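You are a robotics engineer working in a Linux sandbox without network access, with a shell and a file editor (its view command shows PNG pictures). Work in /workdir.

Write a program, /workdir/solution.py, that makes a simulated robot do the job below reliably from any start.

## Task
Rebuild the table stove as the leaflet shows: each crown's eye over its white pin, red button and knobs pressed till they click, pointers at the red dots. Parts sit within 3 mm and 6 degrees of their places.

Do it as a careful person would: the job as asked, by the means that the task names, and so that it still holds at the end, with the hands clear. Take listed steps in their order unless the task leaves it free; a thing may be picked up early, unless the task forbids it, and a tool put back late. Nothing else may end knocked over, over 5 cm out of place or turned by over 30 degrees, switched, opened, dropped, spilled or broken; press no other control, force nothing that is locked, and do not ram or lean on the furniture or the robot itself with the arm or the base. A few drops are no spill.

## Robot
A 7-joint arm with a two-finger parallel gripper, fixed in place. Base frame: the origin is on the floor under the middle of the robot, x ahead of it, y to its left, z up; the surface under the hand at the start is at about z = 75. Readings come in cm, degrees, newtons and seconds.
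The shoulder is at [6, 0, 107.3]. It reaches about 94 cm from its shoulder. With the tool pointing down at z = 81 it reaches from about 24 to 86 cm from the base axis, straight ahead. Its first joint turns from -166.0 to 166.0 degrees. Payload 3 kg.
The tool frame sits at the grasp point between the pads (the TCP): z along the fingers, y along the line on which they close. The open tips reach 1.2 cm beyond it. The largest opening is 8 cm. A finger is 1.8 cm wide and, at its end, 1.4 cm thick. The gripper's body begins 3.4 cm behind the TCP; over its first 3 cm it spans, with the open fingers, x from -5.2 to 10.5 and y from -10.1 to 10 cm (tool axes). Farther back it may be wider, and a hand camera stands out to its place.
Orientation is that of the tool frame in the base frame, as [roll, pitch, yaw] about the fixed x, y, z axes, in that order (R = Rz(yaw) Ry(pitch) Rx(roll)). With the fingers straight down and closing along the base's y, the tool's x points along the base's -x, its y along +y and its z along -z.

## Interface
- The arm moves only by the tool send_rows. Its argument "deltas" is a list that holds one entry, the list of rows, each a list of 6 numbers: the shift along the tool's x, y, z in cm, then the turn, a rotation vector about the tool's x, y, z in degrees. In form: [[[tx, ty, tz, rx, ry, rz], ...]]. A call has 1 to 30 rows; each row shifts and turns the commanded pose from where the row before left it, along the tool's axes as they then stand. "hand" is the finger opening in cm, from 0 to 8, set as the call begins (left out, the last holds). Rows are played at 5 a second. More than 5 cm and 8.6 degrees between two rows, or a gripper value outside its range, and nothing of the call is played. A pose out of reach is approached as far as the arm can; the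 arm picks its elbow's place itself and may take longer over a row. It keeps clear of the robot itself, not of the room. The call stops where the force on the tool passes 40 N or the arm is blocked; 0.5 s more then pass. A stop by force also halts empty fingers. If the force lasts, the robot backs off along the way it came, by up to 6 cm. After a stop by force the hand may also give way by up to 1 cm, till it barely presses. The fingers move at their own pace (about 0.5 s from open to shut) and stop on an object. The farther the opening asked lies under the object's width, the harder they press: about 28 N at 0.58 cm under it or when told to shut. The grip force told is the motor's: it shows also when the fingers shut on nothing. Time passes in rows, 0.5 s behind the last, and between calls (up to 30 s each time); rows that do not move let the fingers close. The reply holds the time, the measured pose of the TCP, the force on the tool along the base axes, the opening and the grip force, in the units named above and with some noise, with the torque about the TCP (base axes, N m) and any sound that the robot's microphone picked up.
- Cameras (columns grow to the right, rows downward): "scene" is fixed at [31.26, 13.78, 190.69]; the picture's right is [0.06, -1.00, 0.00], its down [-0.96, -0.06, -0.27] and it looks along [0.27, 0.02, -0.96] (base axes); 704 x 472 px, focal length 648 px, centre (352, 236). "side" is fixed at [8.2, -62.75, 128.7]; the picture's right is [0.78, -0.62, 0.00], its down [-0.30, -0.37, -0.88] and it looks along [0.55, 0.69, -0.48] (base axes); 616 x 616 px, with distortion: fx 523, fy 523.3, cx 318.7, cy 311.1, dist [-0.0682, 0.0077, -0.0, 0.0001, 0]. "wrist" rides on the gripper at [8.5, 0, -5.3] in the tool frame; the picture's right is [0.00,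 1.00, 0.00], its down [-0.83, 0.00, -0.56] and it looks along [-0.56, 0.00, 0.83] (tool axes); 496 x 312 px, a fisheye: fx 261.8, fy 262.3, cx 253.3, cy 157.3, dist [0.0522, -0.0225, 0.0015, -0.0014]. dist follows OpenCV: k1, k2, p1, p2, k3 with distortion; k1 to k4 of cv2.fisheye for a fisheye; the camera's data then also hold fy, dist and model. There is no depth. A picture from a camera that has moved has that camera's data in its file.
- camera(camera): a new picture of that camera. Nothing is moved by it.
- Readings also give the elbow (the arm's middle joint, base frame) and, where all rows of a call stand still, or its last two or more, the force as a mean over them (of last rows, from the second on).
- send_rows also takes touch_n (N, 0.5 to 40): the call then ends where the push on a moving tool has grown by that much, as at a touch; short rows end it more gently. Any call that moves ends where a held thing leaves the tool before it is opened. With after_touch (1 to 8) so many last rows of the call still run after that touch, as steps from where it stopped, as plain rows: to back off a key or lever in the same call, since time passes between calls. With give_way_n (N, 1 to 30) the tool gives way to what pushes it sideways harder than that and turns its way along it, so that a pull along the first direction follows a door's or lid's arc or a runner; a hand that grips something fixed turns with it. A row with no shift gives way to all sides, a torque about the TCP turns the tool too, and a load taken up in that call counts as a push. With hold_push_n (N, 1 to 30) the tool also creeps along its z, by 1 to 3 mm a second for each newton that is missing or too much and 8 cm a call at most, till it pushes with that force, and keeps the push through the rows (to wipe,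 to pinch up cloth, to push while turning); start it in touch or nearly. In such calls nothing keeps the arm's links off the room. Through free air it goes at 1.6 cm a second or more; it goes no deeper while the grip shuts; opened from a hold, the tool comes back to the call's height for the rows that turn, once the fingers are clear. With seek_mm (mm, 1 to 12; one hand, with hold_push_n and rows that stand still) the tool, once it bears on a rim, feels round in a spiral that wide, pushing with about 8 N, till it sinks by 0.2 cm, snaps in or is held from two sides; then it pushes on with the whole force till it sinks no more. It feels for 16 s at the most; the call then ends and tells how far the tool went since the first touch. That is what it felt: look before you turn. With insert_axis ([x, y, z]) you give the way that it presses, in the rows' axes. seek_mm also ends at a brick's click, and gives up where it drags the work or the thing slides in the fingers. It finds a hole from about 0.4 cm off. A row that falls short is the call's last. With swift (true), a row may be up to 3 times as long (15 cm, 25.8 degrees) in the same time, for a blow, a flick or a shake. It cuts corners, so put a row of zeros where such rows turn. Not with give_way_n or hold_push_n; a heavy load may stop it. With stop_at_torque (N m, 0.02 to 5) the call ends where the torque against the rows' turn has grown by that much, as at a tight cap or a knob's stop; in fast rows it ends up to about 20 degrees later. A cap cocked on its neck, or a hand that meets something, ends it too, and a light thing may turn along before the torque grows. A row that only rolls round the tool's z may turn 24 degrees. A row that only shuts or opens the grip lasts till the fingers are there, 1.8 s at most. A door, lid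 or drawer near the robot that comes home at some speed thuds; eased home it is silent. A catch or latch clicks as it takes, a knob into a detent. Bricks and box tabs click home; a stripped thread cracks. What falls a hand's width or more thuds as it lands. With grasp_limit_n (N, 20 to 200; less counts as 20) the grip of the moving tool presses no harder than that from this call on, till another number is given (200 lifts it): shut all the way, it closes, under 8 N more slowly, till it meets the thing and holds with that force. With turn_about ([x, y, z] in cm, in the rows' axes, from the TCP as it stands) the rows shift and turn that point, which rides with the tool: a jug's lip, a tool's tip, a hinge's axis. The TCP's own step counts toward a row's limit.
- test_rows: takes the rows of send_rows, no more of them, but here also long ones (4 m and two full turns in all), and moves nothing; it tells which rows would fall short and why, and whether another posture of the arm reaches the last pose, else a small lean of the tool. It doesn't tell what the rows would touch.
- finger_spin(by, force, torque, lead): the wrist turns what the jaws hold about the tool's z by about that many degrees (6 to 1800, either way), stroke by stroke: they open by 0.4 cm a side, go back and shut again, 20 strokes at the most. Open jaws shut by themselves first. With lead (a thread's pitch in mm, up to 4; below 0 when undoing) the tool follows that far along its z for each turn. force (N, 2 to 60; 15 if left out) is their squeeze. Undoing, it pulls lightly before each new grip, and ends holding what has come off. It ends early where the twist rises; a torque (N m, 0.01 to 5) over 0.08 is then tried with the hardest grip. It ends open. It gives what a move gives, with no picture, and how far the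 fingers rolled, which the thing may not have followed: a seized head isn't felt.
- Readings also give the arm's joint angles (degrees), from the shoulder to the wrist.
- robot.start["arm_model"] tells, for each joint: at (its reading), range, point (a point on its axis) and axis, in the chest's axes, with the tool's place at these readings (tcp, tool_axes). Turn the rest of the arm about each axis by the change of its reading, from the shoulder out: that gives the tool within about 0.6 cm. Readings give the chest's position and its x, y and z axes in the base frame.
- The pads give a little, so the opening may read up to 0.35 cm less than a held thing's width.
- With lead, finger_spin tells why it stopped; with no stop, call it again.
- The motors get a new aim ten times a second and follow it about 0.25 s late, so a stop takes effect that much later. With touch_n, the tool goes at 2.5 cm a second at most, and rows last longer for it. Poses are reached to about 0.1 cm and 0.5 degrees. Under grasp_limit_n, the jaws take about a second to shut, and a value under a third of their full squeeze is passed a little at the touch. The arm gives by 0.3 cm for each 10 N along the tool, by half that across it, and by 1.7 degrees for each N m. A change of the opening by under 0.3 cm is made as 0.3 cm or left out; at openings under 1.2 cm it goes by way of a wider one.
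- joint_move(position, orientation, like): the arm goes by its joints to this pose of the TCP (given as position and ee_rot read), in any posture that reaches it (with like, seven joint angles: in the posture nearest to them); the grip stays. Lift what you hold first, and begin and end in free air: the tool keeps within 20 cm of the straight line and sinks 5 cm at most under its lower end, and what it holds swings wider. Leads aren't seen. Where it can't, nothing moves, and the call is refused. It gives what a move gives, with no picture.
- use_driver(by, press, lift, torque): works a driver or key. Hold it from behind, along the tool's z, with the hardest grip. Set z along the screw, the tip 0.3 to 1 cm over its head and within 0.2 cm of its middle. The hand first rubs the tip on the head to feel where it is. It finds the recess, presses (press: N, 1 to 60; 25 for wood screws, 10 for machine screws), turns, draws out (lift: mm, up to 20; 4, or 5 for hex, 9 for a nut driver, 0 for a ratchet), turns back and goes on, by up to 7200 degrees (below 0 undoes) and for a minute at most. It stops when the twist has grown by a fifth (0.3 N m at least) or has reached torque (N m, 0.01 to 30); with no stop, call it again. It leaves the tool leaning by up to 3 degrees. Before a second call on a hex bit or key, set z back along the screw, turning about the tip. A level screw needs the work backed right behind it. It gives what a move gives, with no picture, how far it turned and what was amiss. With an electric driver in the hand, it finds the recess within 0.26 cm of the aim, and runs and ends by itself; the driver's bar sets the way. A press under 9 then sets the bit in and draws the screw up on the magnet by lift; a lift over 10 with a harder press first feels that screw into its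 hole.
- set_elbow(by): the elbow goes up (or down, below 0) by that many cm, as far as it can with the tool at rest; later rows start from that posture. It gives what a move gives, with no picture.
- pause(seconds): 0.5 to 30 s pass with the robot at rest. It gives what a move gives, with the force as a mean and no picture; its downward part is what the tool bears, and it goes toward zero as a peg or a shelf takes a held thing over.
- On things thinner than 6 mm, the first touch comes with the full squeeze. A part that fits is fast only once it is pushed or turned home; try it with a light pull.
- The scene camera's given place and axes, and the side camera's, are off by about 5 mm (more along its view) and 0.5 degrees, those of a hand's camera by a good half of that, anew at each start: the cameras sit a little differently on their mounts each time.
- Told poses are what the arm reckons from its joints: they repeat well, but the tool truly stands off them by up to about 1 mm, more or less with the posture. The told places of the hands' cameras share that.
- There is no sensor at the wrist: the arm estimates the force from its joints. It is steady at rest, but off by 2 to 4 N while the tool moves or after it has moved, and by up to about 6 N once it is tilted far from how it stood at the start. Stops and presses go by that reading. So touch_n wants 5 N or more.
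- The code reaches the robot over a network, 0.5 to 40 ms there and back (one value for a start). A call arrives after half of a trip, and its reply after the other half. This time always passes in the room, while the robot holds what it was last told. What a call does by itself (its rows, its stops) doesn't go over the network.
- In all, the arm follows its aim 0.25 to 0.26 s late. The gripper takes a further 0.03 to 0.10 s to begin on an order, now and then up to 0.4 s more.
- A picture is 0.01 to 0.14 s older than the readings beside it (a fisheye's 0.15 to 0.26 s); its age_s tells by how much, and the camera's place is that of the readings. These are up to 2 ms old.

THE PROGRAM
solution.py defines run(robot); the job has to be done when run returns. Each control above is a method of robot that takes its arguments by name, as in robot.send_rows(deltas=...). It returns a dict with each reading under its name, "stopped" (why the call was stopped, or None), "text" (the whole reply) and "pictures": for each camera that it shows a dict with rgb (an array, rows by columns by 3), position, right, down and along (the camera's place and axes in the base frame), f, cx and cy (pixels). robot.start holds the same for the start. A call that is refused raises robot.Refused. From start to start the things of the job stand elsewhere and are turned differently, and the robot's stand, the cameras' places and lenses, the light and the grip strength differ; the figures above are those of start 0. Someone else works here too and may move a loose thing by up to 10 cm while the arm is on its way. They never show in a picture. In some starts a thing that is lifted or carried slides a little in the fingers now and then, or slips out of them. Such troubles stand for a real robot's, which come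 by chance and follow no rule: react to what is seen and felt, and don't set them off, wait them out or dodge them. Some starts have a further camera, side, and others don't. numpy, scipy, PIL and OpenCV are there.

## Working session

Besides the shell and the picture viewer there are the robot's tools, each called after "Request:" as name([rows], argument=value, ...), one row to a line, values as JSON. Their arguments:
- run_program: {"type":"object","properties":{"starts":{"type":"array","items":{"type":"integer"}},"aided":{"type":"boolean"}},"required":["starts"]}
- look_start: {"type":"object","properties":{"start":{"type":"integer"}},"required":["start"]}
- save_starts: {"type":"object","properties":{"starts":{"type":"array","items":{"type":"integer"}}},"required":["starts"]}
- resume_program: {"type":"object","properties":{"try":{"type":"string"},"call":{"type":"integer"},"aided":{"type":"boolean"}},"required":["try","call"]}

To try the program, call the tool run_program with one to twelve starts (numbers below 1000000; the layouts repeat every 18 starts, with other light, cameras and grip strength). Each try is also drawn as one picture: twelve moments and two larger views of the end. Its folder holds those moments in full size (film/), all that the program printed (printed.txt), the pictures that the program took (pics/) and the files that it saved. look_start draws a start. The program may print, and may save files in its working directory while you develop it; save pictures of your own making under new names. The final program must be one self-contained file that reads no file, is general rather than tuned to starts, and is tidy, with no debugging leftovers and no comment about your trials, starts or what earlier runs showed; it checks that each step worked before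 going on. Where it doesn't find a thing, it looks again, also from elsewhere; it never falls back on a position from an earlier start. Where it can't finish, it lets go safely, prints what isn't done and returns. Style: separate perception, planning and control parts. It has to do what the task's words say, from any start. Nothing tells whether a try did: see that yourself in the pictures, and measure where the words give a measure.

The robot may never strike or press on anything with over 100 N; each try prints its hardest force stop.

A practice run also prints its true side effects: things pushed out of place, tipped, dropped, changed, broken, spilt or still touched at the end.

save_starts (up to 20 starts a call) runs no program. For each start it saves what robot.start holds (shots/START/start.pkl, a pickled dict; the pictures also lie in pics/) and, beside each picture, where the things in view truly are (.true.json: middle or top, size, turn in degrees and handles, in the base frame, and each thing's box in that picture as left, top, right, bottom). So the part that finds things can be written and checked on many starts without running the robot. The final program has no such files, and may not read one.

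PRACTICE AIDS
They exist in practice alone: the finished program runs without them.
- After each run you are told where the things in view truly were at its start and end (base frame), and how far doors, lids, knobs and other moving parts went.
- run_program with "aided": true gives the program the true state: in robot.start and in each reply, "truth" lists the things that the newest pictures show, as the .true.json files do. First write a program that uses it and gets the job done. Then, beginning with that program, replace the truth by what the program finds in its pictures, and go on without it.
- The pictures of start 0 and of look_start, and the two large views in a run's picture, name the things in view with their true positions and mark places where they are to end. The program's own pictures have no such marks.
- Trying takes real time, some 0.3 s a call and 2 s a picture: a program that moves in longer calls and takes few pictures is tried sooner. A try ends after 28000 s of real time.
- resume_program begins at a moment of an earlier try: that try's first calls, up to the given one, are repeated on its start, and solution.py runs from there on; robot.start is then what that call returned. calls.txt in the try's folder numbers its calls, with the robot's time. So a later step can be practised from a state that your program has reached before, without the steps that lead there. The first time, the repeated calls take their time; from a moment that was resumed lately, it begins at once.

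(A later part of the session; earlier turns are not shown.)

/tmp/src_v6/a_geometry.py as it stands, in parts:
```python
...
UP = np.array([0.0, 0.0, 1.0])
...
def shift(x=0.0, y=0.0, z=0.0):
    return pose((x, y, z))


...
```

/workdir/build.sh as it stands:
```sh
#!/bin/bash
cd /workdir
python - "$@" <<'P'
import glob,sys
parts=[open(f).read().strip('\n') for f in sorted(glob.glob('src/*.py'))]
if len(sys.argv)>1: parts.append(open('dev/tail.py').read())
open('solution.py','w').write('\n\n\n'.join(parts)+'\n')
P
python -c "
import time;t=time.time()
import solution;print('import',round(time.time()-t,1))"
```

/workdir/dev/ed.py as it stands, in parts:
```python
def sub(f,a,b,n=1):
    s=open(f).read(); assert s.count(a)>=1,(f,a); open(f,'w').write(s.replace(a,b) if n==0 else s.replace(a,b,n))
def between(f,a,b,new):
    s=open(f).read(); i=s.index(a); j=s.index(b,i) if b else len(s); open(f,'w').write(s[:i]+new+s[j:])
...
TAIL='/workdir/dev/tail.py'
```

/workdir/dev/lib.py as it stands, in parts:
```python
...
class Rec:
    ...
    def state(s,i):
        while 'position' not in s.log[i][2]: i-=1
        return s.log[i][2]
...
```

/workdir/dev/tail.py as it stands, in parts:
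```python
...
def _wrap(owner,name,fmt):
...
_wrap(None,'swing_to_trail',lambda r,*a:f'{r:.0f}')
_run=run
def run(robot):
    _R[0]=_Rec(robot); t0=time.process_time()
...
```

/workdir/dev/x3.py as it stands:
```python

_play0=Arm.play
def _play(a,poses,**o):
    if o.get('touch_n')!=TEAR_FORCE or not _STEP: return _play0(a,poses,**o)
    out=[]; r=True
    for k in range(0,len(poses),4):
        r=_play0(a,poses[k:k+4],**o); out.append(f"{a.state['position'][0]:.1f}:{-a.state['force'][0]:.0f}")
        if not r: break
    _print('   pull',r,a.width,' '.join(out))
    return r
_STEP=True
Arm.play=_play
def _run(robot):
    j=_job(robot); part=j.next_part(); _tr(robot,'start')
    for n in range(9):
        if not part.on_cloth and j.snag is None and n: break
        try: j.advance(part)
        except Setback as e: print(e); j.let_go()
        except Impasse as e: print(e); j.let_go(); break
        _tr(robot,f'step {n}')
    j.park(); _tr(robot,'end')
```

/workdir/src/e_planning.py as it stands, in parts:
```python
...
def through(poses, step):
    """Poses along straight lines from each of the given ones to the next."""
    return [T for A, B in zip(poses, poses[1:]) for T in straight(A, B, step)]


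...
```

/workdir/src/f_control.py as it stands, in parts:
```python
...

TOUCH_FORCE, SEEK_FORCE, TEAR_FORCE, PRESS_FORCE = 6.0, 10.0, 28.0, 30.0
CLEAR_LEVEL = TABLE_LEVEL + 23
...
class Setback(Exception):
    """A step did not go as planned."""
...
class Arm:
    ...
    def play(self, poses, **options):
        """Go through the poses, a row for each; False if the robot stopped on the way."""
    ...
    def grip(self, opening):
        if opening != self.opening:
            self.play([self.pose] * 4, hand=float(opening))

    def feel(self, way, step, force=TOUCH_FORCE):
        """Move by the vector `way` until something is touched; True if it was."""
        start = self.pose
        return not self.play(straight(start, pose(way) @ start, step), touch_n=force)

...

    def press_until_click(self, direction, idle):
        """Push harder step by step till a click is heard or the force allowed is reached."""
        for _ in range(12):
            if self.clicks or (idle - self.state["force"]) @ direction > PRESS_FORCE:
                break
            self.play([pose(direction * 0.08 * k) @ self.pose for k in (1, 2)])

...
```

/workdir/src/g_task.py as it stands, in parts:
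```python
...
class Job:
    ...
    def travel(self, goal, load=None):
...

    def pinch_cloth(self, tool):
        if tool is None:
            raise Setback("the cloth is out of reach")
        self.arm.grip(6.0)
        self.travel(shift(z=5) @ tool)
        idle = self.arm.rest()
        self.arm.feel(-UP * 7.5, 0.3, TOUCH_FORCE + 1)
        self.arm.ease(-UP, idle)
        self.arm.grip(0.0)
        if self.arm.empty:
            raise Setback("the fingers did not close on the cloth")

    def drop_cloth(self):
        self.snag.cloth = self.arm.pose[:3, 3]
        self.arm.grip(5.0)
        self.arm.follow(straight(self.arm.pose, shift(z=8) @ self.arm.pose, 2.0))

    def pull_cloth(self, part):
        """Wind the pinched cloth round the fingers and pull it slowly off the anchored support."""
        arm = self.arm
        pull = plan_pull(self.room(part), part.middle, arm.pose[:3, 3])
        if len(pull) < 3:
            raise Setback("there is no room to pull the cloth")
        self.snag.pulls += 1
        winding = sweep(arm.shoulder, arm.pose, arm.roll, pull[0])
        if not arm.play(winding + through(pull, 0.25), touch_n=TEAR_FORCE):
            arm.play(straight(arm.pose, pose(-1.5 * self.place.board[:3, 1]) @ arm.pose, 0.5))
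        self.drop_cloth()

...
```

```bash
cd /workdir && cat src/e_planning.py
```

```text
# ============================================================================
# Planning: postures, clearances, viewpoints, grasps and paths
# ============================================================================

DOWN = pose(rotation=np.diag([-1.0, 1.0, -1.0]))
UPPER_ARM, FOREARM, FOREARM_KINK = 32.66, 39.28, 12.1
WRIST_BACK, WRIST_ASIDE, WRIST_RADIUS = 20.7, 8.8, 6.5
ROLL_LIMITS = (-209, 119)
TRAVEL_MARGIN = 1.5
ROW_SHIFT, ROW_TURN = 4.0, 8.0
CARRY_SHIFT, DESCENT_SHIFT = 2.5, 1.2  # shorter rows with a part in the hand, and on the way down


def penalty(value, limit, easy):
    """Nothing on the easy side, rising to 1 at the limit, and endless beyond it."""
    share = (value - easy) / (limit - easy)
    return math.inf if share > 1 else max(share, 0.0) ** 2


def lean_and_heading(tool):
    """Split the tool's orientation into a lean from the vertical and the heading of its camera."""
    axis = np.cross(-UP, tool[:3, 2])
    lean = unit(axis) * math.radians(angle_between(-UP, tool[:3, 2]))
    return lean, yaw_of(twist(np.r_[0, 0, 0, -lean]) @ tool @ DOWN)


class Posture:
    """The arm with its elbow up and the tool at a given pose."""

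    def __init__(self, shoulder, tool):
        axis = tool[:3, 2]
        flange = tool[:3, 3] - WRIST_BACK * axis
        outward = unit((flange - shoulder) * [1, 1, 0])
        aside = outward
        for _ in range(4):
            self.wrist = flange - WRIST_ASIDE * aside
            line = self.wrist - shoulder
            self.reach = np.linalg.norm(line)
            cosine = (self.reach ** 2 + FOREARM ** 2 - UPPER_ARM ** 2) / (2 * self.reach * FOREARM)
            pitch = math.asin(line[2] / self.reach) - math.acos(min(cosine, 1.0)) - math.radians(FOREARM_KINK)
            forearm = unit(line * [1, 1, 0]) * math.cos(pitch) + UP * math.sin(pitch)
            aside = unit(forearm - axis * (forearm @ axis))
        self.bend = angle_between(forearm, axis)
        self.swivel = angle_between(aside, outward - axis * (outward @ axis))
        roll = math.degrees(math.atan2(aside @ tool[:3, 1], -aside @ tool[:3, 0]))
        self.roll = wrap(roll - np.mean(ROLL_LIMITS)) + np.mean(ROLL_LIMITS)
        self.bearing = math.degrees(math.atan2(outward[1], outward[0]))
        self.cost = (penalty(self.reach, 70.7, 68.0) + penalty(self.reach, 28, 36)
                     + penalty(self.bend, 14, 30) + penalty(self.swivel, 60, 25)
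                     + penalty(self.roll, ROLL_LIMITS[0] + 10, ROLL_LIMITS[0] + 35)
                     + penalty(self.roll, ROLL_LIMITS[1] - 10, ROLL_LIMITS[1] - 35))


class Room:
    """What the hand has to keep clear of."""

    FENCE = Model([Box((-90, -25, -5), (-61, 60, 90)), Box((61, -25, -5), (90, 60, 90)),
                   Box((-90, 36, -5), (90, 60, 90))])

    def __init__(self, workplace, shoulder, *without):
        self.shoulder, self.board, self.stove = shoulder, workplace.board, workplace.stove
        self.bulky = [(TABLE, np.eye(4)), (STOVE_BODY, self.stove), (BOARD, self.board),
                      (self.FENCE, self.board), (LEAFLET, workplace.leaflet)]
        things = [carry(T, cloud_of(model, 0.7 if model is STOVE_BODY else 0.35))
                  for model, T in workplace.bodies(*without)]
        self.things = np.vstack(things)
        self.top = self.things[:, 2].max()
        self.clouds = [*things, carry(workplace.leaflet, cloud_of(LEAFLET, 1.0))]
        self.extents = [(cloud.min(0), cloud.max(0)) for cloud in self.clouds]

    @staticmethod
    def cells(points):
        return tuple(np.clip(np.round(points[:, :2]).astype(int) + 120, 0, 240).T)

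    def relief(self):
        """For each square centimetre, the height of the tallest thing near it."""
        heights = np.full((241, 241), TABLE_LEVEL + 3.5, np.float32)
        np.maximum.at(heights, self.cells(self.things), self.things[:, 2])
        return cv2.dilate(heights, np.ones((7, 7)))

    def rise_needed(self, points):
        """How far the points have to go up to pass over what is under them."""
        return (self.relief[self.cells(points)] + TRAVEL_MARGIN - points[:, 2]).max()

    def clearances(self, model, T):
        """Distances, up to 1.5 cm, between a model at pose T and each thing near it."""
        points = carry(T, cloud_of(model, 3.0))
        found = [body.distance(carry(inverse(B), points), 1.5).min() for body, B in self.bulky]
        low, high, back = points.min(0) - 1.5, points.max(0) + 1.5, inverse(T)
        for cloud, (least, most) in zip(self.clouds, self.extents):
            if (least < high).all() and (most > low).all():
                near = cloud[((cloud > low) & (cloud < high)).all(1)]
                found.append(model.distance(carry(back, near), 1.5).min(initial=1.5))
        return found

    def arm_clearances(self, tool):
        wrist = Posture(self.shoulder, tool).wrist[None]
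        return [*self.clearances(PALM, tool),
                *(body.distance(carry(inverse(B), wrist), 9)[0] - WRIST_RADIUS for body, B in self.bulky)]

    def is_free(self, tool, opening, margin):
        return min(self.arm_clearances(tool) + self.clearances(fingers(round(opening, 1)), tool)) > margin

    def cost(self, tool, opening, least=0.1):
        """Grows as the hand gets near things; the fingers may come as near as `least`."""
        cost = sum(penalty(c, 0.25, 1.2) for c in self.arm_clearances(tool))
        if cost < math.inf:
            cost += sum(penalty(c, least, 0.7) for c in self.clearances(fingers(round(opening, 1)), tool)) / 2
        return cost


def backed_off(tool, distance):
    """The tool drawn back as steeply as it can without moving across its fingers."""
    across = tool[:3, 1]
    return pose(unit(UP - across * across[2]) * distance) @ tool


def viewpoints(room, mount, point, distance, tilts, heading):
    """Tool poses from which the wrist camera looks at a point from different sides, one for each tilt."""
    stove_back = inverse(room.stove)
    around = carry(stove_back, point + 2.0 * np.array([q[:3, 0] for q in QUARTERS]))
    aim = inverse(pose(carry(mount, (0, -1.0, distance))))
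    chosen = []
    for wanted in tilts:
        options = []
        for azimuth, tilt in itertools.product(range(0, 360, 15), {wanted, wanted + 12, wanted + 24, wanted - 12}):
            tool = pose(point) @ turn("z", azimuth) @ turn("y", -tilt) @ DOWN @ aim
            apart = min([abs(wrap(azimuth - other)) for other, _ in chosen], default=180)
            cost = (Posture(room.shoulder, tool).cost + abs(tilt - wanted) / 20
                    + 3 * penalty(apart, 0, 90) + abs(wrap(azimuth - heading)) / 400)
            if cost < math.inf:
                cost += 4 * STOVE_BODY.hides(around, carry(stove_back @ tool, mount[:3, 3])).mean()
                options.append((cost, azimuth, tool))
        for _, azimuth, tool in sorted(options, key=lambda option: option[0]):
            if room.is_free(tool, 8.0, 1.4):
                chosen.append((azimuth, tool))
                heading = azimuth
                break
    return [tool for _, tool in chosen]


class Grasp(NamedTuple):
    """The tool's pose in a part's frame, as the fingers close and once the part hangs in them."""
    take: np.ndarray
    hold: np.ndarray
    width: float
    opening: float
    cost: float


class Plan(NamedTuple):
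    """A grasp, and the one of a part's twin poses that it is meant for."""
    grasp: Grasp
    source: np.ndarray


def pinch(frame, tip, tilt, width, gap_each_side, cost=0.0):
    """Pads that close along the frame's y on its z axis, the middle of their tips at height `tip`."""
    tool = frame @ shift(z=tip) @ turn("y", tilt) @ DOWN @ shift(z=-1.2)
    return Grasp(tool, tool, width, width + 2 * gap_each_side, cost + (tilt / 30) ** 2)


def ring_grasps():
    """Pinches on the sloping wall; once lifted, the wall lies flat against the pads."""
    for flip, (lean, tip, cost) in itertools.product((0, 180), ((15, 0.8, 0.0), (7, 0.72, 0.3), (0, 0.7, 0.6))):
        take = shift(0, -5.55, tip) @ turn("x", lean) @ turn("z", flip) @ DOWN @ shift(z=-1.2)
        hold = shift(0, -5.89, 1.86) @ turn("x", 29) @ turn("z", flip) @ DOWN
        yield Grasp(take, hold, 0.15, 2.2, cost)


def support_grasps():
    """Pinches on the corner of a post and its arm, best with the camera over the support."""
    for flip, tilt in itertools.product((0, 180), range(-36, 37, 6)):
        corner = QUARTERS[0] @ shift(6.55 + 0.015 * tilt * (1 if flip else -1)) @ turn("z", flip)
        yield pinch(corner, 2.75 + abs(tilt) / 80, tilt, 0.68, 0.7, 1.0 if flip else 0.0)


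def crown_grasps(kind):
    """Pinches across the crown, clear of its eye and best with the eye in the camera's sight."""
    eye = Model(kind.model.solids[1:]).skin(0.3)
    for angle, tilt in itertools.product(range(0, 360, 5), range(-36, 37, 4)):
        grasp = pinch(turn("z", angle), 1.15, tilt, 2 * kind.radius, 0.4, 0.3 * (0 < angle < 180))
        clearance = fingers(grasp.width).distance(carry(inverse(grasp.take), eye), 1.0).min()
        if clearance > 0.15:
            yield grasp._replace(cost=grasp.cost + penalty(clearance, 0.15, 0.7))


def lid_grasps(kind):
    return (pinch(np.eye(4), 0.78, tilt, 2 * kind.radius, 0.5) for tilt in range(-28, 29, 4))


def knob_grasps():
    """Pinches on the bar: across it or, failing that, along it."""
    for angle, tilt in itertools.product(range(0, 360, 90), range(-30, 31, 6)):
        across = angle % 180 == 90
        yield pinch(turn("z", angle), 1.55, tilt, 1.2 if across else 3.4, 0.6, 0.0 if across else 2.0)


def button_grasps():
    """Pinches across the button; the slanted ones also take it when it lies on its side."""
    return (pinch(np.eye(4), 0.5 + abs(tilt) / 120, tilt, 1.8, 0.6) for tilt in range(-48, 49, 6))


def rim_grasps(kind):
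    """Pinches across a small part from any side, for one that has tumbled; the nearer its top the better."""
    core = kind.core.skin(0.35)
    heights = core[np.hypot(*core[:, :2].T) > kind.radius - 0.03, 2]
    waist = shift(z=(heights.min() + heights.max()) / 2)
    angles = range(0, 360, 10) if kind.marks else [0]
    for angle, tilt in itertools.product(angles, range(-180, 180, 6)):
        for aside, depth in ((0, 0.6), (0, 0.3), (0.45, 0.35), (-0.45, 0.35), (0.65, 0.2), (-0.65, 0.2)):
            tool = waist @ turn("z", angle) @ turn("y", tilt) @ DOWN @ shift(aside, 0, depth - 1.2)
            yield Grasp(tool, tool, 2 * kind.radius, 2 * kind.radius + 1.0, 4 + abs(tilt) / 6 + 2 * abs(aside) - depth)


def with_sidesteps(grasps):
    """The grasps, and the same with the pads moved sideways to get past something close by."""
    return [g._replace(take=g.take @ shift(x), hold=g.hold @ shift(x), cost=g.cost + 3 * abs(x))
            for g in grasps for x in (0, -0.35, 0.35)]


GRASPS = {RING: list(ring_grasps()), SUPPORT: list(support_grasps()),
          KNOB: with_sidesteps(knob_grasps()), BUTTON: with_sidesteps(button_grasps()),
          **{kind: list(crown_grasps(kind)) for kind in (LARGE_CROWN, SMALL_CROWN)},
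          **{kind: with_sidesteps(lid_grasps(kind)) for kind in (LARGE_LID, SMALL_LID)}}


def twins(kind, T):
    """The poses in which a part looks as it does at T."""
    return [T @ turn("z", angle) for angle in range(0, 360, kind.period or 10)]


def nearest_twin(kind, T, other):
    return min(twins(kind, T), key=lambda twin: gap(twin, other)[1])


def release_opening(grasp):
    return max(grasp.width + 0.9, 1.3)


def easiest(room, poses, grip, opening, bound=math.inf, least=0.1):
    """The cost of the easiest of a part's poses for a hand at `grip`, and that pose."""
    options = sorted(((Posture(room.shoulder, T @ grip).cost, T) for T in poses), key=lambda option: option[0])
    best = None
    for cost, T in options:
        if cost >= bound:
            break
        cost += room.cost(T @ grip, opening, least)
        if cost < bound:
            above = backed_off(T @ grip, 4.0)
            cost += room.cost(above, opening) + Posture(room.shoulder, above).cost
        if cost < bound:
            bound, best = cost, T
    return (math.inf, None) if best is None else (bound, best)


def plan_release(room, kind, targets, grasp, bound=math.inf):
    """The easiest of the target poses to let a part go in, and its cost."""
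    least = -0.45 if kind is RING else 0.05
    return easiest(room, targets, grasp.hold, release_opening(grasp), bound, least)


def plan_grasp(room, part, targets=None, shunned=(), least=0.1):
    """The easiest way to take a part and, if `targets` lists poses for its pose, to bring it to one of them."""
    kind, bound, best = part.kind, math.inf, None
    tumbled = targets is None and not kind.wide and lean_of(part.pose) > 25
    sources = np.array(twins(kind, part.pose))
    for grasp in sorted([*GRASPS[kind], *(rim_grasps(kind) if tumbled else ())], key=lambda g: g.cost):
        if grasp.cost >= bound:
            break
        tools = sources @ grasp.take
        handy = (tools[:, 2, 2] < -0.5) & (np.abs(tools[:, 2, 1]) < (0.2 if tumbled else 0.7))
        poses = [T for T, tool in zip(sources[handy], tools[handy])
                 if not any(distance < 2 and angle < 12 for distance, angle in (gap(tool, s) for s in shunned))]
        cost, source = easiest(room, poses, grasp.take, grasp.opening, bound - grasp.cost, least)
        if source is not None and targets is not None:
            cost += plan_release(room, kind, targets(source), grasp, bound - grasp.cost - cost)[0]
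        if cost < math.inf:
            bound, best = grasp.cost + cost, Plan(grasp, source)
    return best


def free_spots(workplace, room, part):
    """Level, empty places in easy reach where a part can be set down, the nearest first."""
    rim = (part.kind.radius + 2) * np.array([T[:3, 0] for T in QUARTERS])
    taken, spots = np.vstack([room.things[::7], workplace.reserved]), []
    for spot in workplace.spots(3.0):
        levels, on_board = workplace.ground(spot + rim), carry(inverse(workplace.board), spot)
        if (np.ptp(levels) < 0.1 and 40 < np.linalg.norm((spot - room.shoulder)[:2]) < 68
                and -30 < on_board[1] < 10 and abs(on_board[0]) < 45):
            space = distance_to(taken, spot) - part.kind.radius
            if space > 3:
                crowding = 4 * max(0.0, 10 - space)
                spots.append((crowding + np.linalg.norm(spot - part.middle), shift(*spot[:2], levels[0])))
    return [spot for _, spot in sorted(spots, key=lambda entry: entry[0])]


def plan_set_down(room, kind, grasp, spots):
    """The pose over one of the spots in which a held part is let go, as low and upright as can be."""
    ways = itertools.product(range(0, 121, 10), (0.0, 0.5, 2.0))
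    for lean, drop in sorted(ways, key=lambda way: way[0] + 15 * way[1]):
        leans = [twist(np.r_[0, 0, 0, grasp.hold[:3, 1] * math.radians(angle)]) for angle in (lean, -lean)]
        tipped = min(leans, key=lambda T: (T @ grasp.hold)[2, 2]) @ pose(-kind.middle)
        raised = shift(z=drop - carry(tipped, kind.cloud)[:, 2].min()) @ tipped
        for spot in spots:
            _, resting = plan_release(room, kind, [spot @ turn("z", yaw) @ raised for yaw in range(0, 360, 15)], grasp)
            if resting is not None:
                return resting
    return None


def place_at_edge(room, home):
    """A place about on the table's front edge, on the side of a cloth's home and in easy reach."""
    side = np.sign(carry(inverse(room.board), home)[0])
    places = (room.board @ shift(side * x, BOUNDS[0, 1], -BOARD_HEIGHT) for x in range(36, 48))
    return min(places, key=lambda T: abs(distance_to(T[None, :3, 3], room.shoulder) - 55))


def hooked_on(edge):
    """The pose of a support that rests on an edge with two posts hanging down in front of it."""
    return edge @ shift(0, 3.8, -0.92) @ turn("x", 11)


def swing_to_trail(anchor, support, cloth):
    """The turn about the vertical, in degrees, after which a support's cloth lies beyond the anchor."""
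    x, y, _ = (cloth.mean(0) - support) @ anchor[:3, :3]
    return math.degrees(math.atan2(x, y))


def lane_between(workplace, start, end):
    """The points of the table that a cloth sweeps on its way."""
    line = np.linspace(start, end, 30)
    return np.array([spot for spot in workplace.spots(2.0) if distance_to(line, spot) < 13])


def reaching_out(room, point, heading=None):
    """The tool at a point, leaning in or out no more than it should; by default its camera is on the far side."""
    bearing = math.degrees(math.atan2(point[1] - room.shoulder[1], point[0] - room.shoulder[0]))
    swivel = turn("z", 180 if heading is None else heading - bearing)
    tools = {lean: pose(point) @ turn("z", bearing) @ turn("y", -lean) @ swivel @ DOWN for lean in range(-15, 61, 3)}
    costs = {lean: Posture(room.shoulder, tool).cost + abs(lean) / 15 for lean, tool in tools.items()}
    return next((tools[lean] for lean in sorted(costs, key=costs.get)
                 if costs[lean] + room.cost(tools[lean], 0.0, -1) < math.inf), None)


def plan_pinch(room, anchor, cloth):
    """The tool's pose that pinches a cloth which trails from an anchored support."""
    level = shift(*anchor[:2, 3], TABLE_LEVEL) @ turn("z", yaw_of(anchor))
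    x, y, _ = carry(inverse(level), cloth).T
    beyond = min(SUPPORT.radius + 7, np.percentile(y, 70))
    return reaching_out(room, carry(level, (np.median(x[np.abs(y - beyond) < 2]), beyond, 2.0)), yaw_of(level) + 90)


def plan_pull(room, support, pinch):
    """The waypoints, as far as they are in reach, of a pull away from the edge that starts with some slack."""
    back = inverse(room.board)
    (x, y, _), middle = carry(back, pinch), carry(back, support)[0]
    points = carry(room.board, [(x, y - 2, 1.7), *((middle, y + far, 1.7) for far in range(1, 17, 3))])
    return list(itertools.takewhile(lambda tool: tool is not None, (reaching_out(room, point) for point in points)))


def plan_cloth_release(room, start, home):
    """The tool's pose, on the way from a start to a cloth's home, that is nearest to that home."""
    points = ((x, y, TABLE_LEVEL + 4.5) for x, y, _ in np.linspace(home + 2 * unit(home - start), start, 40))
    return next((tool for tool in (reaching_out(room, point) for point in points) if tool is not None), None)


def rake_stroke(workplace, cloth, home):
    """The poses of a support that pushes a cloth home, two posts ahead and dipped to the ground."""
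    way = (home - cloth.mean(0)) * [1, 1, 0]
    along = (cloth - home) @ unit(way)
    facing = turn("z", math.degrees(math.atan2(way[1], way[0]))) @ turn("y", 7)
    poses = []
    for front in np.arange(np.percentile(along, 2) - 3, 0, 0.7):
        T = pose(home + unit(way) * (front - 5.3)) @ facing
        points = carry(T, SUPPORT.cloud)
        ground = np.max([workplace.ground(points + unit(way) * ahead) for ahead in (-1, 0, 1)], axis=0)
        poses.append(shift(z=0.25 + (ground - points[:, 2]).max()) @ T)
        if np.maximum(along, front + 3.5).mean() > 0:
            break
    return poses


def straight(start, goal, step=ROW_SHIFT, step_turn=ROW_TURN):
    """Poses along a straight line, one for each row."""
    distance, angle = gap(start, goal)
    count = max(1, math.ceil(distance / step - 0.05), math.ceil(angle / step_turn - 0.05))
    return [blend(start, goal, (k + 1) / count) for k in range(count)]


def sweep(shoulder, start, roll, goal, step=ROW_SHIFT):
    """Poses from start to goal that turn the hand the way round that its last joint allows."""
    (lean0, heading0), (lean1, heading1) = lean_and_heading(start), lean_and_heading(goal)
    first, last = Posture(shoulder, start), Posture(shoulder, goal)
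    wanted = wrap(last.bearing - first.bearing) - (last.roll - roll)
    swing = wanted + wrap(heading1 - heading0 - wanted)
    angle = abs(swing) + math.degrees(np.linalg.norm(lean1 - lean0))
    count = max(1, math.ceil(gap(start, goal)[0] / step), math.ceil(angle / ROW_TURN))
    return [twist(np.r_[start[:3, 3] + s * (goal[:3, 3] - start[:3, 3]), lean0 + s * (lean1 - lean0)])
            @ turn("z", heading0 + s * swing) @ DOWN for s in np.arange(1, count + 1) / count]


def through(poses, step):
    """Poses along straight lines from each of the given ones to the next."""
    return [T for A, B in zip(poses, poses[1:]) for T in straight(A, B, step)]


def route(room, start, roll, goal, opening, load=None):
    """Legs that rise, cross over what is in the way and come down to the goal; None if there is no way.

    `load` holds the points of a held part in the tool's frame.  The empty hand crosses above
    everything; a part is carried slowly and no higher than it needs to be.
    """
    points = np.vstack([cloud_of(PALM, 3.0), cloud_of(fingers(round(opening, 1)), 3.0), *([] if load is None else [load])])
    step = ROW_SHIFT if load is None else CARRY_SHIFT
    direct, hub = [start, *sweep(room.shoulder, start, roll, goal, 0.9 * step)], carry(room.board, (0, -10, 0))
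    bulge = np.sqrt(np.abs(np.sin(np.linspace(0, np.pi, len(direct)))))
    for extra, detour in itertools.product((0, 8), (0, 0.25, 0.5, 0.9)):
        path = [shift(*(detour * share * (hub - T[:3, 3])[:2])) @ T for T, share in zip(direct, bulge)]
        levels = np.array([T[2, 3] + room.rise_needed(carry(T, points)) for T in path])
        if load is None:
            levels = np.maximum(levels, [room.top + TRAVEL_MARGIN - (points @ T[2, :3]).min() for T in path])
        levels = np.minimum(np.maximum.accumulate(levels), np.maximum.accumulate(levels[::-1])[::-1])
        levels = maximum_filter1d(levels, 3) + extra
        path = [shift(z=max(0.0, level - T[2, 3])) @ T for T, level in zip(path, levels)]
        if all(27 < Posture(room.shoulder, T).reach < 71.2 and room.is_free(T, opening, 0.8) for T in path[1:-1]):
            legs = [straight(start, path[0], step), through(path, step), straight(path[-1], goal, DESCENT_SHIFT)]
            return [leg for leg, begin in zip(legs, (start, path[0], path[-1])) if max(gap(begin, leg[-1])) > 0.3]
    return None


def drawn_in(bearing, roll=0.0):
    """A pose high and near to the robot, clear of everything on the table."""
    return turn("z", bearing) @ shift(44, 0, 112) @ turn("z", -roll) @ DOWN
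```

```bash
cd /workdir && cat src/d_perception.py; sed -n 325,342p src/g_task.py; cat dev/ed.py; cat dev/mk.py
```

```text
# ============================================================================
# Perception: what is known of the workplace, and finding its things
# ============================================================================

BOUNDS = np.array([(-58, -43), (58, 32)])  # the corners of the table's usable top, in the board's frame
FAINT, CREDIBLE, CONVINCING = 0.23, 0.42, 0.56
CLOTH_CELL = 0.5


class Part:
    """A part of the stove: its seat in the stove's frame and where it was last seen."""

    def __init__(self, name, kind, seat):
        self.name, self.kind, self.seat = name, kind, seat
        self.pose, self.seated, self.clicked, self.on_cloth = None, False, False, False

    @property
    def middle(self):
        return carry(self.pose, self.kind.middle)

    def overlaps(self, kind, point):
        """Whether this part is where the middle of a part of that kind is seen."""
        return (self.pose is not None and self.kind.wide == kind.wide and (self.kind is kind or not self.seated)
                and np.linalg.norm((self.middle - point)[:2]) < min(kind.radius, 4) + 0.5)


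class Snag:
    """A cloth caught on a pan support: where the two were found and where the support can be anchored."""

    def __init__(self, home, origin, anchor):
        self.home, self.origin, self.anchor = home, origin, anchor
        self.cloth, self.pulls = home, 0


class Workplace:
    def __init__(self):
        self.stove = self.board = self.leaflet = None
        self.parts = [Part(*step) for step in LEAFLET_STEPS]
        self.reserved = np.empty((0, 3))  # points on which nothing is to be set down

    def move_stove(self, T):
        for part in self.parts:
            if part.seated:
                part.pose = T @ inverse(self.stove) @ part.pose
        self.stove = T

    def note(self, part, T):
        """Put a part down as seen at T, where no other loose part can be."""
        for other in self.parts:
            if not other.seated and other.overlaps(part.kind, carry(T, part.kind.middle)):
                other.pose = None
        part.pose = T

    def ground(self, points):
        """Height of the surface under each point: the table, the board or the stove's top."""
        on_board, on_stove = (carry(inverse(T), points) for T in (self.board, self.stove))
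        level = TABLE_LEVEL + BOARD_HEIGHT * (np.abs(on_board[..., :2]) < BOARD_HALF).all(-1)
        top = points[..., 2] - on_stove[..., 2] / self.stove[2, 2]
        return np.where((np.abs(on_stove[..., :2]) < STOVE_HALF).all(-1), top, level)

    def on_stove(self, point):
        return self.ground(point) > TABLE_LEVEL + 2 * BOARD_HEIGHT

    def pile_height(self, point, radius):
        """How high the fittings and the seated parts stand over the ground around a point."""
        points = np.vstack([carry(T, cloud_of(model, 0.35)) for model, T in self.fixed_bodies()[1:]])
        near = np.linalg.norm(points[:, :2] - point[:2], axis=1) < radius
        return (points[near, 2] - self.ground(point)).max(initial=0.0)

    def admits(self, kind, T):
        """From 0 to 1: whether a part can be at this pose without sticking in something."""
        points = carry(T, kind.cloud[::3])
        depth = -min(model.distance(carry(inverse(B), points), 0.1).min()
                     for model, B in [(TABLE_MIDDLE, self.board), (BOARD, self.board), *self.fixed_bodies()])
        return np.interp(depth, (0.35, 1.2), (1.0, 0.3))

    def flat_on_ground(self, T):
        """The pose nearest to T that stands flat on the surface under it."""
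        slope = self.stove if self.on_stove(T[:3, 3]) else np.eye(4)
        return pose((*T[:2, 3], self.ground(T[:3, 3])), slope[:3, :3]) @ turn("z", yaw_of(inverse(slope) @ T))

    def onto_ground(self, view, pixel, height):
        """Where the line of sight through a pixel first comes to `height` over the ground."""
        levels = np.arange(TABLE_LEVEL + 9, TABLE_LEVEL - 0.2, -0.1) + height
        ray = view.at_level(pixel, levels[:, None])
        return ray[np.argmax(levels <= self.ground(ray) + height)]

    def part_bodies(self, *without):
        """The (model, pose) of each part whose place is known."""
        return [(p.kind.model, p.pose) for p in self.parts if p not in without and p.pose is not None]

    def seated_bodies(self, without=None):
        return [(p.kind.model, p.pose) for p in self.parts if p is not without and p.seated]

    def seated_solids(self):
        """The solids of the seated parts, in the stove's frame."""
        return [solid.moved(p.seat) for p in self.parts if p.seated for solid in p.kind.model.solids]

    def fixed_bodies(self, without=None):
        return [(STOVE_BODY, self.stove), (FITTINGS, self.stove), *self.seated_bodies(without)]

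    def bodies(self, *without):
        return [(STOVE_BODY, self.stove), (FITTINGS, self.stove), *self.part_bodies(*without)]

    def neighbours(self, part):
        """The loose parts close to a part, the nearest first."""
        apart = {p: gap(p.pose, part.pose)[0] - p.kind.radius - part.kind.radius
                 for p in self.parts if p is not part and p.pose is not None and not p.seated}
        return sorted((p for p in apart if apart[p] < 9), key=apart.get)

    def in_the_way(self, part):
        """The parts that have to come off the stove before this one goes on, the topmost first."""
        later = self.parts[self.parts.index(part) + 1:]
        return [p for p in later[::-1] if (np.allclose(p.seat[:2, 3], part.seat[:2, 3]) if p.seated else
                                           p.pose is not None and self.on_stove(p.middle))]

    def spots(self, spacing):
        """A grid of points over the table."""
        xs, ys = (low + (high - low) * spread(high - low, spacing) for low, high in BOUNDS.T)
        return carry(self.board, [(x, y, 0) for x in xs for y in ys])

    def on_table(self, point, margin=0.0):
        place = carry(inverse(self.board), point)[:2]
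        return bool((place > BOUNDS[0] - margin).all() and (place < BOUNDS[1] + margin).all())

    def take_stock(self, view):
        """Find the loose parts in a picture of the whole table; the clearest sighting of a thing names it."""
        loose = [p for p in self.parts if not p.seated]
        kinds = list(dict.fromkeys(p.kind for p in loose))
        for part in loose:
            part.pose = None
        seen = [(found, kind) for kind in kinds for found in sightings(kind, view, self)]
        for found, kind in sorted(seen, key=lambda entry: -entry[0].score):
            free = [p for p in loose if p.kind is kind and p.pose is None]
            point = carry(found.pose, kind.middle)
            if free and found.score > FAINT and not any(p.overlaps(kind, point) for p in self.parts):
                free[0].pose = found.pose
        for a, b in itertools.combinations(loose, 2):
            if a.kind is b.kind and a.pose is not None and b.pose is not None:
                if (a.middle - b.middle) @ (self.stove @ (a.seat - b.seat))[:3, 3] < 0:
                    a.pose, b.pose = b.pose, a.pose

    def candidates(self, part, view):
        """Points in a picture that are worth a close look when a part is missing, the best first."""
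        kind, others = part.kind, [p for p in self.parts if p.seated or p.kind is not part.kind]
        rated = [(f.score, carry(f.pose, kind.middle)) for f in sightings(kind, view, self, 8) if f.score > FAINT]
        known = [(FITTINGS, self.stove), *((p.kind.model, p.pose) for p in others if p.pose is not None)]
        rated += [(CONVINCING, point) for point in patches(kind, view, self, known)]
        points = [point for _, point in sorted(rated, key=lambda entry: -entry[0])
                  if not any(p.overlaps(kind, point) and p.kind is kind for p in others)]
        return distinct(points, 2.0)


def distinct(points, apart):
    kept = []
    for point in points:
        if all(np.linalg.norm(point - other) > apart for other in kept):
            kept.append(point)
    return kept


# ---- the stove, the board and the leaflet ---------------------------------------

def find_stove(view, seated=()):
    """Search a whole picture for the stove with the solids of its seated parts."""
    middle = view.at_level(view.centre, TABLE_LEVEL + BOARD_HEIGHT + STOVE_HEIGHT)
    guesses = [pose(middle) @ turn("z", yaw) for yaw in range(0, 360, 6)]
    span = 0.4 * np.linalg.norm(middle - view.eye)
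    sketch, fittings = (Model([*model.solids, *seated]) for model in (STOVE_SKETCH, FITTINGS))
    rough = best_fits(sketch, guesses, [view], span, leeway(3, 3, 2, 2, 2, 10), 4, reaches=COARSE)[0]
    return fit(fittings, rough.pose, [view], leeway(1, 1, 1, 2, 2, 3))


def find_board(view, stove):
    """The board near the stove; its y axis points away from the robot."""
    view = view.behind([(STOVE_BODY, stove)])
    guesses = [shift(*stove[:2, 3], TABLE_LEVEL + BOARD_HEIGHT) @ turn("z", yaw) for yaw in range(0, 180, 3)]
    found = best_fits(BOARD, guesses, [view], 28, leeway(3, 3, 0.01, 0.002, 0.002, 10), 4, reaches=COARSE)[0]
    facing_away = found.pose[:2, 1] @ found.pose[:2, 3] > 0
    return found if facing_away else found._replace(pose=found.pose @ turn("z", 180))


def leaflet_stand(board):
    """The place right behind the board."""
    return board @ shift(0, BOARD_HALF[1] + 1.5, -BOARD_HEIGHT)


def find_leaflet(view, board):
    guesses = [leaflet_stand(board) @ turn("z", yaw) for yaw in range(-30, 31, 5)]
    return best_fits(LEAFLET, guesses, [view], 12, leeway(3, 3, 0.01, 0.2, 0.002, 10), 3, reaches=COARSE)[0]


def find_table_edge(views, guess):
    """The table's edge near a guess, as a frame on the edge with its y axis towards the table's middle."""
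    guesses = [guess @ turn("z", yaw) for yaw in range(-10, 11, 2)]
    found = best_fits(TABLE_EDGE, guesses, views, 7, leeway(0.01, 3, 0.01, 0.002, 0.002, 5), 2, reaches=COARSE)[0]
    x, _, z = carry(inverse(found.pose), guess[:3, 3])
    return fit(TABLE_EDGE, found.pose @ shift(x, 0, z), views, leeway(0.01, 1, 0.01, 0.002, 0.002, 3))


def calibrate(views, stove):
    """Fit the stove and the wrist camera's true place on its mount to views from all round."""
    correction = np.eye(4)
    slack = np.r_[leeway(2, 2, 2, 3, 3, 3), leeway(0.2, 0.2, 0.2, 0.3, 0.3, 0.3)]
    for reach in (7, 6, 5, 4, 3, 2.5, 2, 2, 1.5):
        normal, pull = np.diag(slack ** -2.0), np.r_[np.zeros(6), -untwist(correction) / slack[6:] ** 2]
        for view in views:
            view.place(view.told @ correction)
            outline = Outline(FITTINGS, stove, view).search(stove, reach)
            misses = outline.misses(stove)
            slopes = np.c_[outline.slopes(stove, np.eye(4)), -outline.slopes(stove, inverse(stove) @ view.frame)]
            weighted = slopes.T * outline.weights(misses, reach)
            normal, pull = normal + weighted @ slopes, pull + weighted @ misses
        step = np.linalg.solve(normal, pull)
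        stove, correction = stove @ twist(step[:6]), correction @ twist(step[6:])
    for view in views:
        view.place(view.told @ correction)
    return stove, correction


# ---- colour -----------------------------------------------------------------------

def hue_share(hue, points, views):
    hits = [hit for view in views for hit in hue(*view.pick(view.rgb, points[view.sees(points)]).T)]
    return np.mean(hits) if hits else 0.0


def colouring(kind, T, views):
    """From 0 to 1: how well a part at this pose shows its colour."""
    return min(1.0, 2 * hue_share(kind.hue, carry(T, kind.cloud[::1 + len(kind.cloud) // 250]), views))


def isolation(kind, T, view):
    """From 0 to 1: a bright part stands out from its surroundings, unlike a patch of cloth."""
    if kind.hue is is_neutral:
        return 1.0
    halo = carry(T, kind.middle) + tube(kind.radius + 1.2, kind.radius + 2.5, 0, 0.1).skin(1.2)
    return (1 - hue_share(kind.hue, halo, [view])) ** 3


def silhouette(bodies, view):
    """The pixels that the bodies cover."""
    mask = np.zeros(view.rgb.shape[:2], np.uint8)
    for model, T in bodies:
        pixels = view.project(carry(T, cloud_of(model, 0.35)))
        columns, rows = np.round(pixels[view.contains(pixels, 0)]).astype(int).T
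        mask[rows, columns] = 1
    return cv2.dilate(mask, view.brush(0.8)) > 0


def in_the_open(point, view, workplace):
    return workplace.on_table(point) and view.behind([(LEAFLET, workplace.leaflet)]).sees(point[None])[0]


def patches(kind, view, workplace, known):
    """Points where a picture shows a patch of a small part's colour and size that no known body explains."""
    if kind.wide:
        return []
    mask = kind.hue(*view.rgb.transpose(2, 0, 1)) & ~silhouette(known, view)
    if kind.hue is is_neutral:
        grey = view.rgb.mean(2).astype(np.uint8)
        mask &= grey < 0.72 * cv2.medianBlur(grey, min(len(view.brush(12)), 255))
    mask = cv2.morphologyEx(mask.astype(np.uint8), cv2.MORPH_OPEN, view.brush(0.9))
    _, _, stats, centres = cv2.connectedComponentsWithStats(mask)
    points = []
    for area, centre in zip(stats[1:, cv2.CC_STAT_AREA], centres[1:]):
        point = workplace.onto_ground(view, centre, kind.middle[2])
        if (0.25 < area * view.pixel_size(point) ** 2 / (np.pi * kind.radius ** 2) < 2.5
                and in_the_open(point, view, workplace) and isolation(kind, pose(point), view) > 0.4):
            points.append(point)
    return points


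def find_cloth(view, workplace, point, within):
    """The points covered by the cloth nearest to a point: a large patch, vivid but not of the wood's hue."""
    xs, ys = (np.arange(low, high + 4 * (k == 1), CLOTH_CELL) for k, (low, high) in enumerate(BOUNDS.T))
    grid = carry(workplace.board, np.stack(np.broadcast_arrays(xs, ys[:, None], 0.5), axis=-1))
    view = view.behind([(LEAFLET, workplace.leaflet), *workplace.bodies()])
    colours = sample(cv2.GaussianBlur(view.rgb / 255, (0, 0), 1.2), view.project(grid))
    hue, saturation, value = cv2.split(cv2.cvtColor(colours, cv2.COLOR_RGB2HSV))
    vivid = (saturation > 0.25) & (value > 0.15) & view.sees(grid.reshape(-1, 3)).reshape(hue.shape)
    if not vivid.any():
        return None
    off_wood = np.abs(wrap(hue - np.median(hue[vivid])))
    share = cv2.GaussianBlur(np.float32(vivid & (off_wood > 7) & (off_wood < 70)), (0, 0), 1 / CLOTH_CELL)
    count, labels = cv2.connectedComponents(np.uint8(share > 0.35))
    found = [grid[labels == k] for k in range(1, count) if (labels == k).sum() * CLOTH_CELL ** 2 > 35]
    nearest = min(found, key=lambda cloth: distance_to(cloth, point), default=None)
    return nearest if found and distance_to(nearest, point) < within else None


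def distance_to(points, point):
    """The level distance from a point to the nearest of some others."""
    return np.linalg.norm((points - point)[:, :2], axis=1).min()


# ---- the parts ----------------------------------------------------------------------

def leaned(degrees, count):
    """Rotations that lean a thing by the given angle in `count` directions."""
    return [turn("z", a) @ turn("x", degrees) @ turn("z", -a) for a in np.arange(count) * 360 / count]


def levelled(T):
    """A round part's pose, turned about its own axis so that its y axis is level."""
    return T @ turn("z", math.degrees(math.atan2(T[2, 1], T[2, 0])))


def standing_guesses(kind, point, ground):
    """Upright poses at a point; wide parts may hang over an edge."""
    around = point + kind.radius * 0.8 * np.array([T[:3, 0] for T in QUARTERS])
    level = np.median(np.r_[ground(around), ground(point)])
    leans = [np.eye(4), *leaned(6, 6), *leaned(12, 8)] if kind.wide else [np.eye(4)]
    return [shift(*point[:2], level + kind.middle[2]) @ lean @ pose(-kind.middle) for lean in leans]


def tumbled_guesses(kind, point, ground):
    """Poses at a point that lean, lie or stand on their head; wide parts only lean."""
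    guesses = []
    for degrees in range(0, 41, 8) if kind.wide else range(0, 181, 18):
        for lean in leaned(degrees, max(1, round(kind.radius ** 0.5 * 15 * math.sin(math.radians(degrees))))):
            T = lean @ pose(-kind.middle)
            guesses.append(shift(*point[:2], ground(point) - carry(T, kind.cloud)[:, 2].min()) @ T)
    return guesses


def marks_seen(kind, T, views):
    """From 0 to 1: how surely the marks that show a part's turn are where T puts them."""
    return rate(kind.marks, T, [view.behind([(kind.core, T)]) for view in views], 0.5) if kind.marks else 1.0


def fit_turn(kind, T, views, slack, about, least=0.35):
    """Fit a part near T, trying every turn about its own axis; `about` stays where it is in space."""
    fits = [fit(kind.model, T, views, slack, about, least=least)]
    if not kind.marks:
        return fits[0]
    base, masked = fits[0].pose, [view.behind([(kind.core, fits[0].pose)]) for view in views]
    turns = [turn("z", yaw) for yaw in np.arange(0, kind.period, math.degrees(0.3 / kind.radius))]
    turns.sort(key=lambda R: -sum(match(kind.marks, base @ R, view, 0.25)[0].score for view in masked))
    fits += [fit(kind.model, base @ R, views, slack, inverse(R) @ about, least=least) for R in turns[:3]]
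    return max(fits, key=lambda f: f.score + marks_seen(kind, f.pose, views) + 0.12 * (f is fits[0]))


def refit(kind, T, views, slack, about):
    """Fit a known part again; its turn is only doubted where its marks should show and don't."""
    found = fit(kind.model, T, views, slack, about, least=0.2)
    if (marks_seen(kind, found.pose, views) < FAINT
            and share_in_sight(kind.marks, found.pose, [view.behind([(kind.core, found.pose)]) for view in views]) > 0.6):
        turned = fit_turn(kind, T, views, slack, about, 0.2)
        if marks_seen(kind, turned.pose, views) > CREDIBLE:
            return turned
    return found


def identify(kind, guesses, views, credit, span, slack, keep=3, stride=1):
    """Fit a part near the guesses: first its round core, then its turn; `credit` weighs each pose."""
    if kind is KNOB:
        guesses = [T @ turn("z", yaw) for T in guesses for yaw in range(0, 180, 15 if len(guesses) < 9 else 30)]
    about = pose(kind.middle)
    fits = best_fits(kind.model if kind is KNOB else kind.core, guesses, views, span, slack, stride, keep, about=about)
    if kind.marks:
        fits.sort(key=lambda f: -f.score * credit(f.pose))
        fits = [fit_turn(kind, f.pose, views, slack, about) for f in fits[:1 + keep // 4]]
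    return by_score(f._replace(score=f.score * credit(f.pose)) for f in fits)[0]


def likely_points(kind, view, workplace, count):
    """Where a picture is most like a kind of part, by its outline and its colour."""
    tile, peaks = 0.2 * view.focal[0], []
    for centre in itertools.product(*(size * spread(size, 0.9 * tile) for size in view.rgb.shape[1::-1])):
        spot = workplace.onto_ground(view, centre, 0.0)
        span = 0.55 * tile * view.pixel_size(spot)
        if workplace.on_table(spot, span):
            peaks += match(kind.core, pose(spot), view, span, peaks=8)
    rated = []
    for T, score in by_score(peaks):
        point = workplace.onto_ground(view, view.project(carry(T, kind.middle)), kind.middle[2])
        if len(rated) < 40 and in_the_open(point, view, workplace):
            rated.append((score * (0.1 + colouring(kind, T, [view])) * isolation(kind, T, view), point))
    rated += [(0.6, point) for point in patches(kind, view, workplace, [(FITTINGS, workplace.stove)])]
    return distinct([point for _, point in sorted(rated, key=lambda entry: -entry[0])], 1 + kind.radius / 2)[:count]


def sightings(kind, view, workplace, count=7):
    """Fits of a kind of part at its likeliest places in one picture, the best first."""
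    slack = leeway(1, 1, 0.2, 3, 3, 8) if kind.wide else leeway(1, 1, 0.02, 0.5, 0.5, 8)
    masked = [view.behind(workplace.fixed_bodies())]

    def credit(T):
        return colouring(kind, T, masked) * isolation(kind, T, view) * (0.7 if workplace.on_stove(T[:3, 3]) else 1)

    return by_score(identify(kind, standing_guesses(kind, point, workplace.ground), masked, credit, 0.8, slack)
                    for point in likely_points(kind, view, workplace, count))


def find_near(part, point, views, workplace):
    """Fit a loose part to close views of a point: flat on the ground if they allow it, else as it lies."""
    kind, slack = part.kind, leeway(1, 1, 0.5, 4, 4, 8)
    seat, pile = workplace.stove @ part.seat, workplace.pile_height(point, kind.radius)

    def credit(T):
        return colouring(kind, T, views) * workplace.admits(kind, T)

    def also_on_top(guesses):
        return guesses + [shift(z=pile) @ T for T in guesses if pile > 0.5]

    guesses = also_on_top(standing_guesses(kind, point, workplace.ground))
    fits = [identify(kind, guesses + ([] if part.pose is None else [part.pose]), views, credit, 2.0, slack)]
    if np.linalg.norm((seat[:3, 3] - point)[:2]) < 5:
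        on_seat = fit_turn(kind, seat, views, leeway(0.3, 0.3, 0.15, 2, 2, 4), pose(kind.middle))
        fits.append(on_seat._replace(score=on_seat.score * credit(on_seat.pose)))
    found = by_score(fits)[0]
    flat = fit(kind.model, workplace.flat_on_ground(found.pose), views, leeway(0.5, 0.5, 0.05, 0.2, 0.2, 4))
    lies_flat = flat.score * credit(flat.pose) > 0.92 * found.score
    if lies_flat:
        found = found._replace(pose=flat.pose)
    if found.score < CONVINCING or kind is BUTTON or not (lies_flat or kind.wide):
        guesses = also_on_top(tumbled_guesses(kind, point, workplace.ground))
        tumbled = identify(kind, guesses, views, credit, 3.5, slack, 8, 2)
        if tumbled.score > max(found.score + 0.05, CREDIBLE):
            found = tumbled
    return found if kind.marks else found._replace(pose=levelled(found.pose))


def find_in_hand(kind, tool, hold, view):
    """Fit a held part; `hold` is the tool's expected pose in the part's frame."""
    slack = leeway(0.4, 0.1, 0.3, 4, 7, 4) if kind.wide else leeway(0.2, 0.03, 0.12, 0.7, 4, 1.5)

    def slid(slides, reaches):
        return [fit(kind.model, tool @ slide @ inverse(hold), [view], slack, hold, reaches, 0.2) for slide in slides]

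    slides = [np.eye(4), shift(z=0.4), shift(0.4), shift(-0.4), turn("y", 10), turn("y", -10)]
    fits = slid(slides, FINE) + slid(slides, SWEEPING)
    if kind.wide:
        fits += slid((turn(axis, angle) for axis in "xz" for angle in (-10, -5, 5, 10)), SWEEPING)
    if by_score(fits)[0].score < CONVINCING:
        fits += slid((shift(x, 0, z) @ turn("y", angle) for x in (-0.6, 0, 0.6) for z in (0, 0.6)
                      for angle in (-24, -12, 0, 12, 24)), SWEEPING if kind.wide else FINE)
    best = max(fits, key=lambda f: f.score + 0.04 * (f is fits[0]))
    return best if kind.wide else refit(kind, best.pose, [view], slack, inverse(best.pose) @ tool)
        _, self.goal = plan_release(self.room(), part.kind, self.seats(part), self.grasp)
        if self.goal is None:
            raise Setback("it can't be seated as it is held")
        self.travel(self.over_seat(part, ENTRY[part.kind] + 2.5))

    def line_up(self, part):
        """Hold the part just over its seat, judging both in the same picture."""
        height = ENTRY[part.kind] + 0.7
        for _ in range(6):
            planned = self.grasp.hold
            if not self.track_stove([self.look_at_hand()], part.seat):
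                raise Setback("the stove is not where it was seen")
            distance, angle = gap(self.arm.pose, self.over_seat(part, height))
            if distance < 0.3 and angle < 2:
                return
            if gap(planned, self.grasp.hold)[1] > 8:
                self.bring_to_seat(part)
            else:
def sub(f,a,b,n=1):
    s=open(f).read(); assert s.count(a)>=1,(f,a); open(f,'w').write(s.replace(a,b) if n==0 else s.replace(a,b,n))
def between(f,a,b,new):
    s=open(f).read(); i=s.index(a); j=s.index(b,i) if b else len(s); open(f,'w').write(s[:i]+new+s[j:])
A,B,C,D,E,F,G=[f'/workdir/src/{x}.py' for x in ('a_geometry','b_models','c_camera','d_perception','e_planning','f_control','g_task')]
TAIL='/workdir/dev/tail.py'
# usage: mk.py exp.py run@call [run@call ...] ; builds a dev solution.py which resumes with injected state
import sys,pickle,base64,glob,os,subprocess,numpy as np
os.chdir('/workdir'); snaps=[]
for a in sys.argv[2:]:
    run,call=a.split('@'); f=f'dev/snap/{run}.pkl'
    if not os.path.exists(f): f=f'runs/{run}/snap.pkl'
    S=pickle.load(open(f,'rb')); k=max(c for c in S if c<=int(call)); s=dict(S[k])
    log=pickle.load(open(f'runs/{run}/rec.pkl','rb')); i=int(call)
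    while 'position' not in log[i][2]: i-=1
    s['at']=log[i][2]['position']; s['name']=a
    if os.path.exists(f'dev/snap/{run}.extra.pkl'): s.update(pickle.load(open(f'dev/snap/{run}.extra.pkl','rb')))
    snaps.append(s)
subprocess.run(['./build.sh','dev'],stdout=subprocess.DEVNULL)
open('solution.py','a').write(f'''
import base64
_STATES=pickle.loads(base64.b64decode({base64.b64encode(pickle.dumps(snaps))!r}))
def _job(robot):
    s=min(_STATES,key=lambda s:np.linalg.norm(np.array(s['at'])-robot.start['position'])); _print('state',s['name'])
    a=Arm.__new__(Arm); a.robot=robot; a.state=robot.start; a.shoulder=s['shoulder']; a.opening=robot.start['grip_width']; a.clicks=0
    c=Cameras.__new__(Cameras); c.robot=robot; c.arm=a; c.mount=s['mount']; c.corrections=s['corr']
    A0,C0,V0=Arm,Cameras,View; g=globals(); g['Arm']=lambda r:a; g['Cameras']=lambda r,x:c; g['View']=lambda p:None
    class R: start={{'pictures':{{'scene':None}}}}
    j=Job(R); g['Arm'],g['Cameras'],g['View']=A0,C0,V0
    w=j.place; w.stove,w.board,w.leaflet=s['stove'],s['board'],s['leaflet']; j.side=s['side']; j.s=s
    for p,(T,seated) in zip(w.parts,s['parts']): p.pose,p.seated=T,seated
    return j
def _tr(robot,tag,cam='scene'):
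    r=robot.camera(camera=cam)
    _print(f"#{{len(_R[0].log)-1}}",tag,[(t['name'][:6],t['centre'],t.get('yaw'),t.get('tilt')) for t in r.get('truth',[]) if any(x in t['name'] for x in ('napkin','towel','support','board')) and t['centre'][2]<83.9 and not (t['name'][0]=='r' and abs(t['centre'][1]+28.6)<1)])
'''+open(sys.argv[1]).read())
```

```bash
cd /workdir && cp -r src /tmp/src_v7 && python - <<'P'
exec(open('dev/ed.py').read())
between(G,"    def pinch_cloth(self, tool):","    def drop_cloth",'''    def pinch_cloth(self, tool):
        if tool is None:
            raise Setback("the cloth is out of reach")
        self.arm.grip(7.0)
        self.travel(shift(z=5) @ tool)
        self.arm.feel(-UP * 7.5, 0.3, TOUCH_FORCE + 1)
        self.arm.pinch_up()
        if self.arm.empty:
            raise Setback("the fingers did not close on the cloth")

''')
sub(F,'''    def press_until_click(''','''    def pinch_up(self):
        """Bear lightly on what the open fingers touch and shut them."""
        self.play([self.pose] * 6, hold_push_n=TOUCH_FORCE + 2)
        self.play([self.pose] * 6, hold_push_n=TOUCH_FORCE + 2, hand=0.0)

    def press_until_click(''')
sub(F,"6.0, 10.0, 28.0, 30.0","6.0, 10.0, 35.0, 30.0")
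sub(G,"through(pull, 0.25)","through(pull, 0.2)")
sub(TAIL,"_run=run\n","_wrap(Arm,'pinch_up',lambda r,a:f'{a.state[\"position\"]} {a.state[\"force\"]} width {a.width}')\n_run=run\n")
P
sed -i 's/^_STEP=True/_STEP=False/' dev/x3.py && python dev/mk.py dev/x3.py 029_start15@269 029_start2@386 029_start7@253
```

```text
(no output)
```

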